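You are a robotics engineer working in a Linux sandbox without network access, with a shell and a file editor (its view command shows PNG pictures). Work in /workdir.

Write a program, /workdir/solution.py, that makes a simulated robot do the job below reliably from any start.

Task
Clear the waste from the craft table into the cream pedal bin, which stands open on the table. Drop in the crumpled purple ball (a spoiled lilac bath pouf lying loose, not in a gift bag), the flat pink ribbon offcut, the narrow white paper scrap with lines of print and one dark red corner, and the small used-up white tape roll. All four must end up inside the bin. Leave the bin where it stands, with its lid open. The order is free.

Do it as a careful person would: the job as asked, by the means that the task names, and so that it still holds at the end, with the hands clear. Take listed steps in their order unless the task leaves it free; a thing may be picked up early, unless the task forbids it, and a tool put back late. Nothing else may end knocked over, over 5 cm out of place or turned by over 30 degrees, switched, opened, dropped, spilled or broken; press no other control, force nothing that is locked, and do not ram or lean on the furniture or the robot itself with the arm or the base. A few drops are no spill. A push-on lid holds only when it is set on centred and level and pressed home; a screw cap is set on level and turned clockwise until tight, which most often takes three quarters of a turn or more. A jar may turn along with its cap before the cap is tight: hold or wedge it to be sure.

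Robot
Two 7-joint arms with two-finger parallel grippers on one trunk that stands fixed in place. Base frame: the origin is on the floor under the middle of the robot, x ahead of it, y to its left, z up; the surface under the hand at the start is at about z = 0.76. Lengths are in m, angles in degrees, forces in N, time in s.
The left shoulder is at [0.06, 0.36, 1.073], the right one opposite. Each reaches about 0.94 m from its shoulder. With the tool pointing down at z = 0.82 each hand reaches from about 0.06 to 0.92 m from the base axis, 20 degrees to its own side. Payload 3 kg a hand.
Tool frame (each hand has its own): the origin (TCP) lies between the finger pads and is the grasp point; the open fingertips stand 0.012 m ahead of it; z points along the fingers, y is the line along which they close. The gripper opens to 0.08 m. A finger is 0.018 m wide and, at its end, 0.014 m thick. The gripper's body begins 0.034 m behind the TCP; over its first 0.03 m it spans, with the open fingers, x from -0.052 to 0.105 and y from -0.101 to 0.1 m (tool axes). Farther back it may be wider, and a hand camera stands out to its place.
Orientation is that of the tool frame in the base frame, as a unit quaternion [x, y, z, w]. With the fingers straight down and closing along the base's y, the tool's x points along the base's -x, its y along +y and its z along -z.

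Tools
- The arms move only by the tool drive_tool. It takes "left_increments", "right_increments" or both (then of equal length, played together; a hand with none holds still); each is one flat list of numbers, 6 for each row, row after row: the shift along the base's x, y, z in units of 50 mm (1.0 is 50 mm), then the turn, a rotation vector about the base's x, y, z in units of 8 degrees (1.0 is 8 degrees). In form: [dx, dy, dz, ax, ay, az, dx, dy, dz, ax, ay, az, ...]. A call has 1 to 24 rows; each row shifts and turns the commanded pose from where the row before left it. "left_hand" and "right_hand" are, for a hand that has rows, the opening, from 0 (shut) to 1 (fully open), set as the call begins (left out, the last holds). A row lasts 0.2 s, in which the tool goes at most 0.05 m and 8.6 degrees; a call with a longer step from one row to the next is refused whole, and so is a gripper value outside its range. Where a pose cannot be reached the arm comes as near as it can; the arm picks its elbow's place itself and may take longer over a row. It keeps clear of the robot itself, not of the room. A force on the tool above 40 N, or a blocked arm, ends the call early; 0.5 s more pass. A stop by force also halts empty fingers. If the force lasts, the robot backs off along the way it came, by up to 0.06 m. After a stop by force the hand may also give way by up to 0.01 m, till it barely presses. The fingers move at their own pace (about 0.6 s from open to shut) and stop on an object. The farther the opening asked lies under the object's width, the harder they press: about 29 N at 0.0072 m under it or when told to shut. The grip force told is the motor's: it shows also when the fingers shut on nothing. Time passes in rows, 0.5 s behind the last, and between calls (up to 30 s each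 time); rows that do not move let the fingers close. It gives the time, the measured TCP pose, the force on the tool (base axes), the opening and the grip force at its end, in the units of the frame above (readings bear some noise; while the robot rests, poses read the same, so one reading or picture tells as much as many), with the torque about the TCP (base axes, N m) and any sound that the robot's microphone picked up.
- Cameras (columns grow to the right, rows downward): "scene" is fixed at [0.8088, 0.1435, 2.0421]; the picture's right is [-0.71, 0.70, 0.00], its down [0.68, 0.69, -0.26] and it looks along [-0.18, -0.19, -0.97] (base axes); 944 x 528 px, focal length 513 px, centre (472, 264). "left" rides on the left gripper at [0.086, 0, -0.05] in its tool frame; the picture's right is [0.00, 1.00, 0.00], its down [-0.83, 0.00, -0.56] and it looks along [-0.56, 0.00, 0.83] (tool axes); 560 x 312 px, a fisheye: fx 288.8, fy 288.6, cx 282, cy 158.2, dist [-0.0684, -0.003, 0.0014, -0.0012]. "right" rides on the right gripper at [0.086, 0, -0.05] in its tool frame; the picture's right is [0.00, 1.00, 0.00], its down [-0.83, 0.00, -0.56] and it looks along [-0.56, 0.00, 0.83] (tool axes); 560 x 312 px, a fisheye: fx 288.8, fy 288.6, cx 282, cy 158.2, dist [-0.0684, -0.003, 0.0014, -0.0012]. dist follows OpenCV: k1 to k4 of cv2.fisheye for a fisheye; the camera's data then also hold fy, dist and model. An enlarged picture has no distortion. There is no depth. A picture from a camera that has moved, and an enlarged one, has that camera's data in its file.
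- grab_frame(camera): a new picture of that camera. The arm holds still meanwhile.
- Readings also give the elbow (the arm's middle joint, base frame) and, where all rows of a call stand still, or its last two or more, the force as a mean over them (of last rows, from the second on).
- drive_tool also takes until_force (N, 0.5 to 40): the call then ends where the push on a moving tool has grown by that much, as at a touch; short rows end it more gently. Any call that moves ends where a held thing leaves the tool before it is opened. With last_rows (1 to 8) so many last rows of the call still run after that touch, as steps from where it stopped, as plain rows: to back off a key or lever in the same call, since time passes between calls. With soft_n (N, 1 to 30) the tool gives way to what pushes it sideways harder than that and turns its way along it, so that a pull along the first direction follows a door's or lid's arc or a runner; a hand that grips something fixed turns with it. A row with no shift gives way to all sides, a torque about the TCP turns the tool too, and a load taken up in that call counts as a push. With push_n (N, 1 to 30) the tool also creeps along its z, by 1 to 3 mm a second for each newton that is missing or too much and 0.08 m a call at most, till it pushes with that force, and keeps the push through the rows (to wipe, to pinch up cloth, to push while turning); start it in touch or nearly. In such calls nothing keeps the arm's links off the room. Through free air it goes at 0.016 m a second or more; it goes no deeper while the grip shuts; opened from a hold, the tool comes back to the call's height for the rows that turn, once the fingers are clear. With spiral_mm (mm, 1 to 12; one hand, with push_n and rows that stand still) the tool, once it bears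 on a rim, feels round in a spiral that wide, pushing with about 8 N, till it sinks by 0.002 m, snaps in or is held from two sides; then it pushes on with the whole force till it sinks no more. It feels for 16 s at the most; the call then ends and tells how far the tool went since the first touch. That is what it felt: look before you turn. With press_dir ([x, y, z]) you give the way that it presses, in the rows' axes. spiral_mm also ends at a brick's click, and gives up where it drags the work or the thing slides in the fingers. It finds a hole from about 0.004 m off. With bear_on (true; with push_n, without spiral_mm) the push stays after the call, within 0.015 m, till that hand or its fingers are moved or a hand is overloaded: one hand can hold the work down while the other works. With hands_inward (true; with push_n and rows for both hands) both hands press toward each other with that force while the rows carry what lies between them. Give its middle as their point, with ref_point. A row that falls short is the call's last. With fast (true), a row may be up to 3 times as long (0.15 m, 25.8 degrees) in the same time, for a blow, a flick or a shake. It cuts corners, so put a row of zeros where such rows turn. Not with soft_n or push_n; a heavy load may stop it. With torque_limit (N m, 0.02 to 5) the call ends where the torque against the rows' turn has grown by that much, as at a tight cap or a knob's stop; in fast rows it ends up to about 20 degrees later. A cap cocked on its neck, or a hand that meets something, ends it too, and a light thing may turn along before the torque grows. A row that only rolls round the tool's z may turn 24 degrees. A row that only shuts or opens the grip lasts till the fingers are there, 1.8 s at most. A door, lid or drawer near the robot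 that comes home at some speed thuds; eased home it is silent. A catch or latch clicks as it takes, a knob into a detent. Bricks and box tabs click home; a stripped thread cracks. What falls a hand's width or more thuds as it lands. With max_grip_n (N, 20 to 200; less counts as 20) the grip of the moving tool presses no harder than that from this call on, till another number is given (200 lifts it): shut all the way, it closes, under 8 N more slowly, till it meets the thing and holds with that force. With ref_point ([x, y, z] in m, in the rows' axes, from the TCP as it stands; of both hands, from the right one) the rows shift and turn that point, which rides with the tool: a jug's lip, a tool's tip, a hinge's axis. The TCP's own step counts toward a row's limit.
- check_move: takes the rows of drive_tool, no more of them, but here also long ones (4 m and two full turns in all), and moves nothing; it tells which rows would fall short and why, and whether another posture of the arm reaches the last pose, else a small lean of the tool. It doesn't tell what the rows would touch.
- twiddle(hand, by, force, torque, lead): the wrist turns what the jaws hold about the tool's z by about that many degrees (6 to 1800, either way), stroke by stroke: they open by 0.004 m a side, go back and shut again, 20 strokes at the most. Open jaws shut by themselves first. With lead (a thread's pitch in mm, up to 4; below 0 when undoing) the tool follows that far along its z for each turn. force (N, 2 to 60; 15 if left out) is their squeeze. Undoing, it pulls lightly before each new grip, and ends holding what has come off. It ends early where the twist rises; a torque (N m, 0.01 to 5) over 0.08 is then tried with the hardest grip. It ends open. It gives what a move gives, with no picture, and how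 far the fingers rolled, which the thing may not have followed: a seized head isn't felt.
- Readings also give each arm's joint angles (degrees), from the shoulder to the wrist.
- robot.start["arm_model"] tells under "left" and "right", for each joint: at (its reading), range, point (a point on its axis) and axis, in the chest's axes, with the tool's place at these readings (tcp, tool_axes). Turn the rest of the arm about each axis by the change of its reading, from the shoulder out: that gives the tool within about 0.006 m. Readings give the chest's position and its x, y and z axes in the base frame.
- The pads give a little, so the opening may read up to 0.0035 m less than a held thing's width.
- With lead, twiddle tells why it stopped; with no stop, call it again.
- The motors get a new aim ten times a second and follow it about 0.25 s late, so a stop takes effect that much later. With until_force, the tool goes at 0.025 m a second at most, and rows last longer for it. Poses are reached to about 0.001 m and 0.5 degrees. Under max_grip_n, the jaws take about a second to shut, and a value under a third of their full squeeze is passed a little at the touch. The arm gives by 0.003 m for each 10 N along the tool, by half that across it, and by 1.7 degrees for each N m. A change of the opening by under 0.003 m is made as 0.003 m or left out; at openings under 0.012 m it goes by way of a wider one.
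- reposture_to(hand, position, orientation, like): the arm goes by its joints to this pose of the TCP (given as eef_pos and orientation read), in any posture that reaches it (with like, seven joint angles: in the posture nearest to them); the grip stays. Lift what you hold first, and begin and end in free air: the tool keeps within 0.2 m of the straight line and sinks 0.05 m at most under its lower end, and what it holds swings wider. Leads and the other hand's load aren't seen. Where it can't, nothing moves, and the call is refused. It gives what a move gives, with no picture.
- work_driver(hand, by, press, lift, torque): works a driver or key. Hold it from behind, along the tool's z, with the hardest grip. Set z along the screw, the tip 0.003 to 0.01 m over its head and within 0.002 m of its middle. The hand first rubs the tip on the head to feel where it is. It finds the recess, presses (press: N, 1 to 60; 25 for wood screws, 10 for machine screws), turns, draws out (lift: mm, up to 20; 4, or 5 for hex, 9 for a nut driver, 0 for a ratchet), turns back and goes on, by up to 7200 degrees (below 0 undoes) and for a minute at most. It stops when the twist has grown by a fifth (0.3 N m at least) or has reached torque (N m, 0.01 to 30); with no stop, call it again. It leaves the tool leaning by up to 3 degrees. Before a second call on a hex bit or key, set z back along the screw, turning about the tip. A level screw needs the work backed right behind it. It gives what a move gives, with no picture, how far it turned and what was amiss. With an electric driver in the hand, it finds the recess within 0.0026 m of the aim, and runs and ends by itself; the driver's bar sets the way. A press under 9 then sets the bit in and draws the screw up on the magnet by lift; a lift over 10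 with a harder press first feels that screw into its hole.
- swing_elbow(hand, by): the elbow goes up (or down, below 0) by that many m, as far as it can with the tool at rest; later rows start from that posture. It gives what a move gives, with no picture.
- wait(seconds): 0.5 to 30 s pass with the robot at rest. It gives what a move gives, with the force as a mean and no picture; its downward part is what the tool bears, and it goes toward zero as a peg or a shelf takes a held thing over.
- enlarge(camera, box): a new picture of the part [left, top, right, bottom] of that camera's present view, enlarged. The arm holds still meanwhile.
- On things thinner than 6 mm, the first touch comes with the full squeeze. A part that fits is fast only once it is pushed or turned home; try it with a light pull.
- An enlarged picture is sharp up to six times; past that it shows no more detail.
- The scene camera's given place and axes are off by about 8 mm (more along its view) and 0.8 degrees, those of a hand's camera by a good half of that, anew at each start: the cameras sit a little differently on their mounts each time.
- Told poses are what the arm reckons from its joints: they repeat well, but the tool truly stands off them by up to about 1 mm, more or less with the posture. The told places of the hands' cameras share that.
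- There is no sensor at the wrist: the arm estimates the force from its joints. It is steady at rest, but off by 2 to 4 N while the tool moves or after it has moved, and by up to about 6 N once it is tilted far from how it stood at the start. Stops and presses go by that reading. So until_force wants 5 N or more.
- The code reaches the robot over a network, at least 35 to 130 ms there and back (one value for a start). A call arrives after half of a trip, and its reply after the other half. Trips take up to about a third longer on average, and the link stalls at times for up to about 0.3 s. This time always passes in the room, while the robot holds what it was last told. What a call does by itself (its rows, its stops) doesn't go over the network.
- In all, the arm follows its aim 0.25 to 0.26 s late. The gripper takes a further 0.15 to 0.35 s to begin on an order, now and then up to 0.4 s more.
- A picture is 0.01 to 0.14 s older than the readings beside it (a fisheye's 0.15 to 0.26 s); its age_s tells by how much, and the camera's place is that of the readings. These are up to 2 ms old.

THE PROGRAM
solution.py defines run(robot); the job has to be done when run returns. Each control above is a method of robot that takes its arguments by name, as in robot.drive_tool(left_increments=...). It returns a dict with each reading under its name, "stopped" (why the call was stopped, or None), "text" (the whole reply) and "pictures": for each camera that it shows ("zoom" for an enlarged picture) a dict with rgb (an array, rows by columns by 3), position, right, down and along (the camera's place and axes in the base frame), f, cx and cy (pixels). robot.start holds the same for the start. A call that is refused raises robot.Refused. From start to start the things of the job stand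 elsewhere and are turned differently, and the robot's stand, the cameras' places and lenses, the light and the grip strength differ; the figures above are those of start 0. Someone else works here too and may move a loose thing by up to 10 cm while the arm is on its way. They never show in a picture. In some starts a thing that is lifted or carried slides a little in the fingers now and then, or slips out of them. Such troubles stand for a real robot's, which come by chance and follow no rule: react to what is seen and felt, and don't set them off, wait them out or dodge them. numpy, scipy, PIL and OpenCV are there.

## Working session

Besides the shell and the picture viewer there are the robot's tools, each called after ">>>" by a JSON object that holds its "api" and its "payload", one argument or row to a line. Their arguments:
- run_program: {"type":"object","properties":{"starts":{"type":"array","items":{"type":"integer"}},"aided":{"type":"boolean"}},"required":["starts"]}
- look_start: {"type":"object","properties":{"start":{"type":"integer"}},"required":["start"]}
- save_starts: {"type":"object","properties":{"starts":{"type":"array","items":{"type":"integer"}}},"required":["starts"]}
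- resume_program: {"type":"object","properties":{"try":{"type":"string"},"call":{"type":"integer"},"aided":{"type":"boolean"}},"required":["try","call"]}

Start 0 reads:
t: 0.0
left_eef_pos: [0.4575, 0.1619, 1.3691]
left_orientation: [0.0, 1.0, 0.0, 0.0]
left_contact_force: [0.0, 0.0, 0.0]
left_moment: [0.0, 0.0, 0.0]
left_finger_gap: 0.0799
left_grasp_force: 0.0
left_joint angles: [12.8, -14.0, 10.9, 89.1, 2.7, 104.7, 24.0]
left_elbow: [0.059, 0.3439, 1.3989]
right_eef_pos: [0.4461, -0.2634, 1.3371]
right_orientation: [0.0, 1.0, 0.0, 0.0]
right_contact_force: [0.0, 0.0, 0.0]
right_moment: [0.0, 0.0, 0.0]
right_finger_gap: 0.0799
right_grasp_force: 0.1
right_joint angles: [5.4, -24.3, 6.1, 103.9, 2.6, 100.2, 11.4]
right_elbow: [0.0039, -0.3559, 1.3949]
chest position: [-0.0001, -0.0002, 1.0731]
chest axes: [[1.0, 0.0, 0.0], [0.0, 1.0, 0.0], [0.0, 0.0, 1.0]]
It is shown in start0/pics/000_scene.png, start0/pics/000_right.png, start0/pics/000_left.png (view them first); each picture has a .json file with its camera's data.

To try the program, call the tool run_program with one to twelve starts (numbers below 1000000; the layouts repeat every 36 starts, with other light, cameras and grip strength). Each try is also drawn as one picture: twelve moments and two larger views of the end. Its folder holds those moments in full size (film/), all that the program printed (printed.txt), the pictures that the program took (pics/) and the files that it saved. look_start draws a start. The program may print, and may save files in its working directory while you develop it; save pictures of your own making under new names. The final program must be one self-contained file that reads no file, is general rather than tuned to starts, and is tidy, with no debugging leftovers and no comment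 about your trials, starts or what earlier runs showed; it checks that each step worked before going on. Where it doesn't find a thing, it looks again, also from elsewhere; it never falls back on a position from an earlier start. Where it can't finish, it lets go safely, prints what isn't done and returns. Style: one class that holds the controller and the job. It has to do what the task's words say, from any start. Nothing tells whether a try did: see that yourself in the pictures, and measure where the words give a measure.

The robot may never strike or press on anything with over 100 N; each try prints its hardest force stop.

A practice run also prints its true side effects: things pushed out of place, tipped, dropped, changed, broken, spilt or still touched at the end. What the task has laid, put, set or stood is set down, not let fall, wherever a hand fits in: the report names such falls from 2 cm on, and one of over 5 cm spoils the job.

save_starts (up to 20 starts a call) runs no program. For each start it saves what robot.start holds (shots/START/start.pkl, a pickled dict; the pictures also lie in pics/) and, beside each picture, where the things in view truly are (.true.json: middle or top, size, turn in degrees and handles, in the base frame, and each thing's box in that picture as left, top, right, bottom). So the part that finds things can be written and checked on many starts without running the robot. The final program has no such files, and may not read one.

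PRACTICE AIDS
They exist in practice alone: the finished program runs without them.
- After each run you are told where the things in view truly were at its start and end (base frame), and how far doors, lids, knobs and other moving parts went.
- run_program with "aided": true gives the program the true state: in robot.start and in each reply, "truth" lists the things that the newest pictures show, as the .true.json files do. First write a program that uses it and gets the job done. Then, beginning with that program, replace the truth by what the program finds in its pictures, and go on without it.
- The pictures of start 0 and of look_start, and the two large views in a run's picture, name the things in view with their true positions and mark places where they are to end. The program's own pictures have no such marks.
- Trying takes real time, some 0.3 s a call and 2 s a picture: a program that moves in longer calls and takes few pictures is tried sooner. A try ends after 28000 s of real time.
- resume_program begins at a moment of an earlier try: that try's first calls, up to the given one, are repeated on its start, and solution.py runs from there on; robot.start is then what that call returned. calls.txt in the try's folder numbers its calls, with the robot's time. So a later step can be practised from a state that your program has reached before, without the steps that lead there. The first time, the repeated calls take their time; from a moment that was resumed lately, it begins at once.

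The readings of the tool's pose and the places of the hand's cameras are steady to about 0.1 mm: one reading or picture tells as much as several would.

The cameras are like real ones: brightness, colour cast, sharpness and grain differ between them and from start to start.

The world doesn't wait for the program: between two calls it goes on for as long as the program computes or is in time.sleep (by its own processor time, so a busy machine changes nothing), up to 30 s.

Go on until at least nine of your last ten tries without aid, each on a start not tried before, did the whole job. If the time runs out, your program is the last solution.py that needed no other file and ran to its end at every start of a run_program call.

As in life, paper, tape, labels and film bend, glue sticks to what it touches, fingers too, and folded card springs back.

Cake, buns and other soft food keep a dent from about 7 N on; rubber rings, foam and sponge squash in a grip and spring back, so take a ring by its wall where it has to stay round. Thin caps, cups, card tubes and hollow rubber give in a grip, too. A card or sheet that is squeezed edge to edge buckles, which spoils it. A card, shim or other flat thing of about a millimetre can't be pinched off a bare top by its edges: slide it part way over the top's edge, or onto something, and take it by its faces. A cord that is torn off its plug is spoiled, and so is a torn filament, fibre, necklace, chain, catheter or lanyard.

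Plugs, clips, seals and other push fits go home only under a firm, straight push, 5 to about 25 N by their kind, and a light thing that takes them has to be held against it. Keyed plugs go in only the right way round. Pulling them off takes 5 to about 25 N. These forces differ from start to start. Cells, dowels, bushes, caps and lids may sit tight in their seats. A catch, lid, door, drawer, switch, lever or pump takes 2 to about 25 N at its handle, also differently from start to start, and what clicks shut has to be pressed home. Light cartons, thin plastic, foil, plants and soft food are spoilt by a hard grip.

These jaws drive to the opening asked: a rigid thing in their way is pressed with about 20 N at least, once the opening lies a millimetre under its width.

```bash
cd /workdir; ls -laR . | head -50; cat start0/pics/*.json; nproc; python3 -c "import cv2, scipy, numpy; print(cv2.__version__, scipy.__version__, numpy.__version__)"; pip list 2>/dev/null
```

```text
.:
total 16
drwxr-xr-x  4 agent agent 4096 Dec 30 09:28 .
drwxr-xr-x 22 root  root  4096 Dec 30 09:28 ..
drwxr-xr-x  2 agent agent 4096 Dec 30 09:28 pics
drwxr-xr-x  3 agent agent 4096 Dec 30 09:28 start0

./pics:
total 8
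drwxr-xr-x 2 agent agent 4096 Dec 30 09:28 .
drwxr-xr-x 4 agent agent 4096 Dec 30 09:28 ..

./start0:
total 12
drwxr-xr-x 3 agent agent 4096 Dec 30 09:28 .
drwxr-xr-x 4 agent agent 4096 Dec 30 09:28 ..
drwxr-xr-x 2 agent agent 4096 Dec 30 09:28 pics

./start0/pics:
total 1332
drwxr-xr-x 2 agent agent   4096 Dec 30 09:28 .
drwxr-xr-x 3 agent agent   4096 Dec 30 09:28 ..
-rw-r--r-- 1 agent agent    271 Jan  1  1970 000_left.json
-rw-r--r-- 1 agent agent 255933 Jan  1  1970 000_left.png
-rw-r--r-- 1 agent agent    274 Jan  1  1970 000_right.json
-rw-r--r-- 1 agent agent 287439 Jan  1  1970 000_right.png
-rw-r--r-- 1 agent agent    198 Jan  1  1970 000_scene.json
-rw-r--r-- 1 agent agent 792210 Jan  1  1970 000_scene.png
{"position": [0.3706, 0.1616, 1.4193], "right": [-0.0002, 1.0, 0.0019], "down": [0.827, -0.0009, 0.5623], "along": [0.5623, 0.0016, -0.827], "f": 288.8, "cx": 282.0, "cy": 158.2, "fy": 288.6, "dist": [-0.0684, -0.003, 0.0014, -0.0012], "model": "fisheye", "age_s": 0.188}{"position": [0.3596, -0.2638, 1.3873], "right": [-0.0014, 1.0, 0.0022], "down": [0.8262, -0.0001, 0.5633], "along": [0.5633, 0.0026, -0.8262], "f": 288.8, "cx": 282.0, "cy": 158.2, "fy": 288.6, "dist": [-0.0684, -0.003, 0.0014, -0.0012], "model": "fisheye", "age_s": 0.219}{"position": [0.8088, 0.1435, 2.0421], "right": [-0.7143, 0.6998, 0.0], "down": [0.6757, 0.6898, -0.2599], "along": [-0.1819, -0.1856, -0.9656], "f": 513.3, "cx": 472.0, "cy": 264.0, "age_s": 0.104}2
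4.12.0 1.16.1 2.3.5
```

View /workdir/start0/pics/000_scene.png

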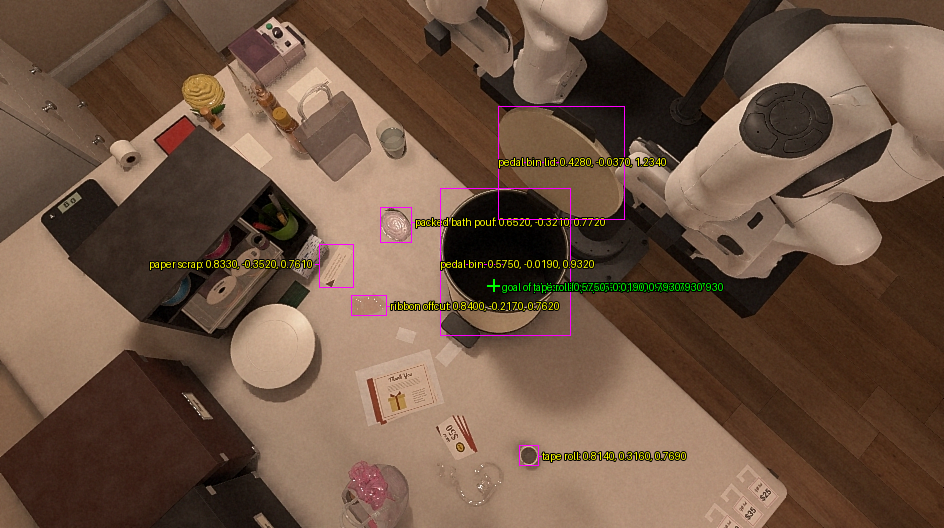

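View /workdir/start0/pics/000_right.png

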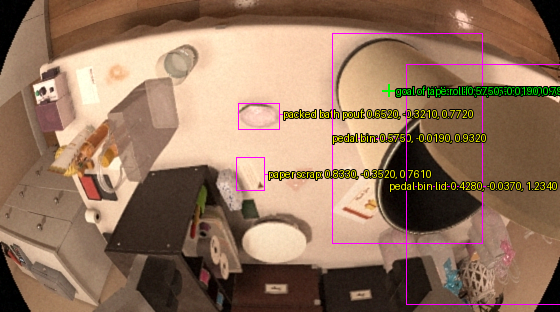

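View /workdir/start0/pics/000_left.png

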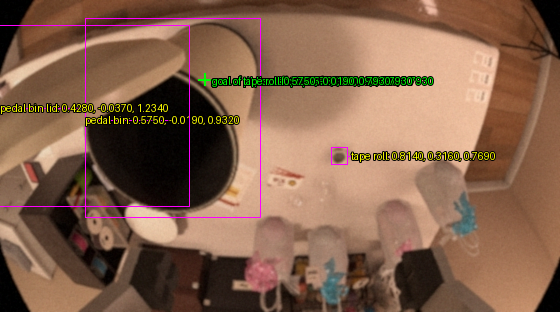

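>>> {"api": "save_starts", "payload": {
  "starts": [0,1,2,3,4,5,6,7,8,9,10,11,12,13,14,15,16,17,18,19]
}}

```text
shots/0: start.pkl, pics/000_scene.true.json, pics/000_right.true.json, pics/000_left.true.json
shots/1: start.pkl, pics/000_scene.true.json, pics/000_right.true.json, pics/000_left.true.json
shots/2: start.pkl, pics/000_scene.true.json, pics/000_right.true.json, pics/000_left.true.json
shots/3: start.pkl, pics/000_scene.true.json, pics/000_right.true.json, pics/000_left.true.json
shots/4: start.pkl, pics/000_scene.true.json, pics/000_right.true.json, pics/000_left.true.json
shots/5: start.pkl, pics/000_scene.true.json, pics/000_right.true.json, pics/000_left.true.json
shots/6: start.pkl, pics/000_scene.true.json, pics/000_right.true.json, pics/000_left.true.json
shots/7: start.pkl, pics/000_scene.true.json, pics/000_right.true.json, pics/000_left.true.json
shots/8: start.pkl, pics/000_scene.true.json, pics/000_right.true.json, pics/000_left.true.json
shots/9: start.pkl, pics/000_scene.true.json, pics/000_right.true.json, pics/000_left.true.json
shots/10: start.pkl, pics/000_scene.true.json, pics/000_right.true.json, pics/000_left.true.json
shots/11: start.pkl, pics/000_scene.true.json, pics/000_right.true.json, pics/000_left.true.json
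shots/12: start.pkl, pics/000_scene.true.json, pics/000_right.true.json, pics/000_left.true.json
shots/13: start.pkl, pics/000_scene.true.json, pics/000_right.true.json, pics/000_left.true.json
shots/14: start.pkl, pics/000_scene.true.json, pics/000_right.true.json, pics/000_left.true.json
shots/15: start.pkl, pics/000_scene.true.json, pics/000_right.true.json, pics/000_left.true.json
shots/16: start.pkl, pics/000_scene.true.json, pics/000_right.true.json, pics/000_left.true.json
shots/17: start.pkl, pics/000_scene.true.json, pics/000_right.true.json, pics/000_left.true.json
shots/18: start.pkl, pics/000_scene.true.json, pics/000_right.true.json, pics/000_left.true.json
shots/19: start.pkl, pics/000_scene.true.json, pics/000_right.true.json, pics/000_left.true.json
```

```bash
cd /workdir; ls -R shots/0; cat shots/0/pics/000_scene.true.json; echo; python3 -c "
import pickle
d=pickle.load(open('shots/0/start.pkl','rb'))
for k,v in d.items():
    if k=='pictures':
        for c,p in v.items(): print(c,{a:(b if a!='rgb' else b.shape) for a,b in p.items()})
    else: print(k,repr(v))
"
```

```text
shots/0:
pics
start.pkl

shots/0/pics:
000_left.json
000_left.png
000_left.true.json
000_right.json
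000_right.png
000_right.true.json
000_scene.json
000_scene.png
000_scene.true.json
{"time_s": 0.0, "things": [{"name": "packed bath pouf", "centre": [0.652, -0.321, 0.772], "size": [0.07, 0.024, 0.096], "yaw": 0.0, "tilt": 93, "foot_top_z": [0.752, 0.792], "box": [380, 207, 411, 242]}, {"name": "pedal bin", "centre": [0.575, -0.019, 0.932], "size": [0.25, 0.25, 0.345], "yaw": 97.0, "tilt": 0, "foot_top_z": [0.76, 1.105], "box": [440, 188, 570, 335]}, {"name": "paper scrap", "centre": [0.833, -0.352, 0.761], "corners": [[0.891, -0.354, 0.76], [0.879, -0.316, 0.76], [0.774, -0.35, 0.76], [0.786, -0.388, 0.76]], "top_z": 0.761, "own_corners": [[0.879, -0.316, 0.76], [0.774, -0.35, 0.76], [0.786, -0.388, 0.76], [0.891, -0.354, 0.76]], "lies_open": 1.0, "box": [319, 244, 353, 287]}, {"name": "ribbon offcut", "centre": [0.84, -0.217, 0.762], "corners": [[0.889, -0.226, 0.77], [0.807, -0.185, 0.766], [0.812, -0.229, 0.764], [0.857, -0.257, 0.769]], "top_z": 0.77, "box": [351, 295, 386, 315]}, {"name": "tape roll", "centre": [0.814, 0.316, 0.769], "size": [0.043, 0.043, 0.019], "yaw": -55.0, "tilt": 0, "foot_top_z": [0.76, 0.779], "box": [519, 445, 538, 465]}, {"name": "pedal bin lid", "centre": [0.428, -0.037, 1.234], "handles": [[0.431, -0.036, 1.37]], "moves": "turns", "axis": [0.12, -0.99, 0.0], "pivot": [0.451, -0.034, 1.109], "now": 94.0, "shut_open": [0.0, 94.0], "box": [498, 106, 624, 219]}]}
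stopped None
text 't: 0.0\nleft_eef_pos: [0.4575, 0.1619, 1.3691]\nleft_orientation: [0.0, 1.0, 0.0, 0.0]\nleft_contact_force: [0.0, 0.0, 0.0]\nleft_moment: [0.0, 0.0, 0.0]\nleft_finger_gap: 0.0799\nleft_grasp_force: 0.0\nleft_joint angles: [12.8, -14.0, 10.9, 89.1, 2.7, 104.7, 24.0]\nleft_elbow: [0.059, 0.3439, 1.3989]\nright_eef_pos: [0.4461, -0.2634, 1.3371]\nright_orientation: [0.0, 1.0, 0.0, 0.0]\nright_contact_force: [0.0, 0.0, 0.0]\nright_moment: [0.0, 0.0, 0.0]\nright_finger_gap: 0.0799\nright_grasp_force: 0.1\nright_joint angles: [5.4, -24.3, 6.1, 103.9, 2.6, 100.2, 11.4]\nright_elbow: [0.0039, -0.3559, 1.3949]\nchest position: [-0.0001, -0.0002, 1.0731]\nchest axes: [[1.0, 0.0, 0.0], [0.0, 1.0, 0.0], [0.0, 0.0, 1.0]]'
t 0.0
left_eef_pos [0.4575, 0.1619, 1.3691]
left_orientation [0.0, 1.0, 0.0, 0.0]
left_contact_force [0.0, 0.0, 0.0]
left_moment [0.0, 0.0, 0.0]
left_finger_gap 0.0799
left_grasp_force 0.0
left_joint angles [12.8, -14.0, 10.9, 89.1, 2.7, 104.7, 24.0]
left_elbow [0.059, 0.3439, 1.3989]
right_eef_pos [0.4461, -0.2634, 1.3371]
right_orientation [0.0, 1.0, 0.0, 0.0]
right_contact_force [0.0, 0.0, 0.0]
right_moment [0.0, 0.0, 0.0]
right_finger_gap 0.0799
right_grasp_force 0.1
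right_joint angles [5.4, -24.3, 6.1, 103.9, 2.6, 100.2, 11.4]
right_elbow [0.0039, -0.3559, 1.3949]
chest position [-0.0001, -0.0002, 1.0731]
chest axes [[1.0, 0.0, 0.0], [0.0, 1.0, 0.0], [0.0, 0.0, 1.0]]
scene {'position': array([0.8088, 0.1435, 2.0421]), 'right': array([-0.7143,  0.6998,  0.    ]), 'down': array([ 0.6757,  0.6898, -0.2599]), 'along': array([-0.1819, -0.1856, -0.9656]), 'f': 513.3, 'cx': 472.0, 'cy': 264.0, 'age_s': 0.104, 'rgb': (528, 944, 3)}
right {'position': array([ 0.3596, -0.2638,  1.3873]), 'right': array([-0.0014,  1.    ,  0.0022]), 'down': array([ 8.262e-01, -1.000e-04,  5.633e-01]), 'along': array([ 0.5633,  0.0026, -0.8262]), 'f': 288.8, 'cx': 282.0, 'cy': 158.2, 'fy': 288.6, 'dist': array([-0.0684, -0.003 ,  0.0014, -0.0012]), 'model': 'fisheye', 'age_s': 0.219, 'rgb': (312, 560, 3)}
left {'position': array([0.3706, 0.1616, 1.4193]), 'right': array([-2.0e-04,  1.0e+00,  1.9e-03]), 'down': array([ 0.827 , -0.0009,  0.5623]), 'along': array([ 0.5623,  0.0016, -0.827 ]), 'f': 288.8, 'cx': 282.0, 'cy': 158.2, 'fy': 288.6, 'dist': array([-0.0684, -0.003 ,  0.0014, -0.0012]), 'model': 'fisheye', 'age_s': 0.188, 'rgb': (312, 560, 3)}
arm_model {'left': {'at': [12.75, -14.01, 10.93, 89.05, 2.74, 104.72, 24.03], 'range': [[-164.0, 164.0], [-99.0, 99.0], [-164.0, 164.0], [6.0, 174.0], [-164.0, 164.0], [-33.0, 179.0], [-209.0, 119.0]], 'point': [[0.06, 0.36, 0.0], [0.06, 0.36, 0.0], [-0.0146, 0.3769, 0.3066], [0.0586, 0.3443, 0.3262], [0.377, 0.1978, 0.5034], [0.377, 0.1978, 0.5034], [0.4573, 0.1619, 0.3963]], 'axis': [[0.0, 0.0, -1.0], [0.2208, 0.9753, 0.0], [0.2362, -0.0535, -0.9702], [0.3962, 0.917, 0.0459], [-0.8832, 0.3943, -0.2538], [0.4077, 0.9131, -0.0003], [0.0004, 0.0001, 1.0]], 'slides': [False, False, False, False, False, False, False], 'tcp':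 [0.4573, 0.1619, 0.2963], 'tool_axes': [[-1.0, 0.0005, 0.0004], [0.0005, 1.0, -0.0001], [-0.0004, -0.0001, -1.0]]}, 'right': {'at': [5.35, -24.3, 6.15, 103.94, 2.56, 100.19, 11.38], 'range': [[-164.0, 164.0], [-99.0, 99.0], [-164.0, 164.0], [6.0, 174.0], [-164.0, 164.0], [-33.0, 179.0], [-209.0, 119.0]], 'point': [[0.06, -0.36, 0.0], [0.06, -0.36, 0.0], [-0.0695, -0.3721, 0.288], [0.0042, -0.3564, 0.3218], [0.3595, -0.2809, 0.471], [0.3595, -0.2809, 0.471], [0.4458, -0.2635, 0.3641]], 'axis': [[0.0, 0.0, 1.0], [-0.0933, 0.9956, 0.0], [-0.4097, -0.0384, 0.9114], [-0.1899, 0.9808, -0.0441], [0.9647, 0.1947, 0.1775], [-0.1978, 0.9802, -0.0001], [0.0006, 0.0, -1.0]], 'slides': [False, False, False, False, False, False, False], 'tcp': [0.4459, -0.2635, 0.2641], 'tool_axes': [[-1.0, -0.0006, -0.0006], [-0.0006, 1.0, 0.0], [0.0006, 0.0, -1.0]]}}
```

>>> {"api": "save_starts", "payload": {
  "starts": [20,21,22,23,24,25,26,27,28,29,30,31,32,33,34,35,36,37,38,39]
}}

```text
shots/20: start.pkl, pics/000_scene.true.json, pics/000_right.true.json, pics/000_left.true.json
shots/21: start.pkl, pics/000_scene.true.json, pics/000_right.true.json, pics/000_left.true.json
shots/22: start.pkl, pics/000_scene.true.json, pics/000_right.true.json, pics/000_left.true.json
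shots/23: start.pkl, pics/000_scene.true.json, pics/000_right.true.json, pics/000_left.true.json
shots/24: start.pkl, pics/000_scene.true.json, pics/000_right.true.json, pics/000_left.true.json
shots/25: start.pkl, pics/000_scene.true.json, pics/000_right.true.json, pics/000_left.true.json
shots/26: start.pkl, pics/000_scene.true.json, pics/000_right.true.json, pics/000_left.true.json
shots/27: start.pkl, pics/000_scene.true.json, pics/000_right.true.json, pics/000_left.true.json
shots/28: start.pkl, pics/000_scene.true.json, pics/000_right.true.json, pics/000_left.true.json
shots/29: start.pkl, pics/000_scene.true.json, pics/000_right.true.json, pics/000_left.true.json
shots/30: start.pkl, pics/000_scene.true.json, pics/000_right.true.json, pics/000_left.true.json
shots/31: start.pkl, pics/000_scene.true.json, pics/000_right.true.json, pics/000_left.true.json
shots/32: start.pkl, pics/000_scene.true.json, pics/000_right.true.json, pics/000_left.true.json
shots/33: start.pkl, pics/000_scene.true.json, pics/000_right.true.json, pics/000_left.true.json
shots/34: start.pkl, pics/000_scene.true.json, pics/000_right.true.json, pics/000_left.true.json
shots/35: start.pkl, pics/000_scene.true.json, pics/000_right.true.json, pics/000_left.true.json
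shots/36: start.pkl, pics/000_scene.true.json, pics/000_right.true.json, pics/000_left.true.json
shots/37: start.pkl, pics/000_scene.true.json, pics/000_right.true.json, pics/000_left.true.json
shots/38: start.pkl, pics/000_scene.true.json, pics/000_right.true.json, pics/000_left.true.json
shots/39: start.pkl, pics/000_scene.true.json, pics/000_right.true.json, pics/000_left.true.json
```

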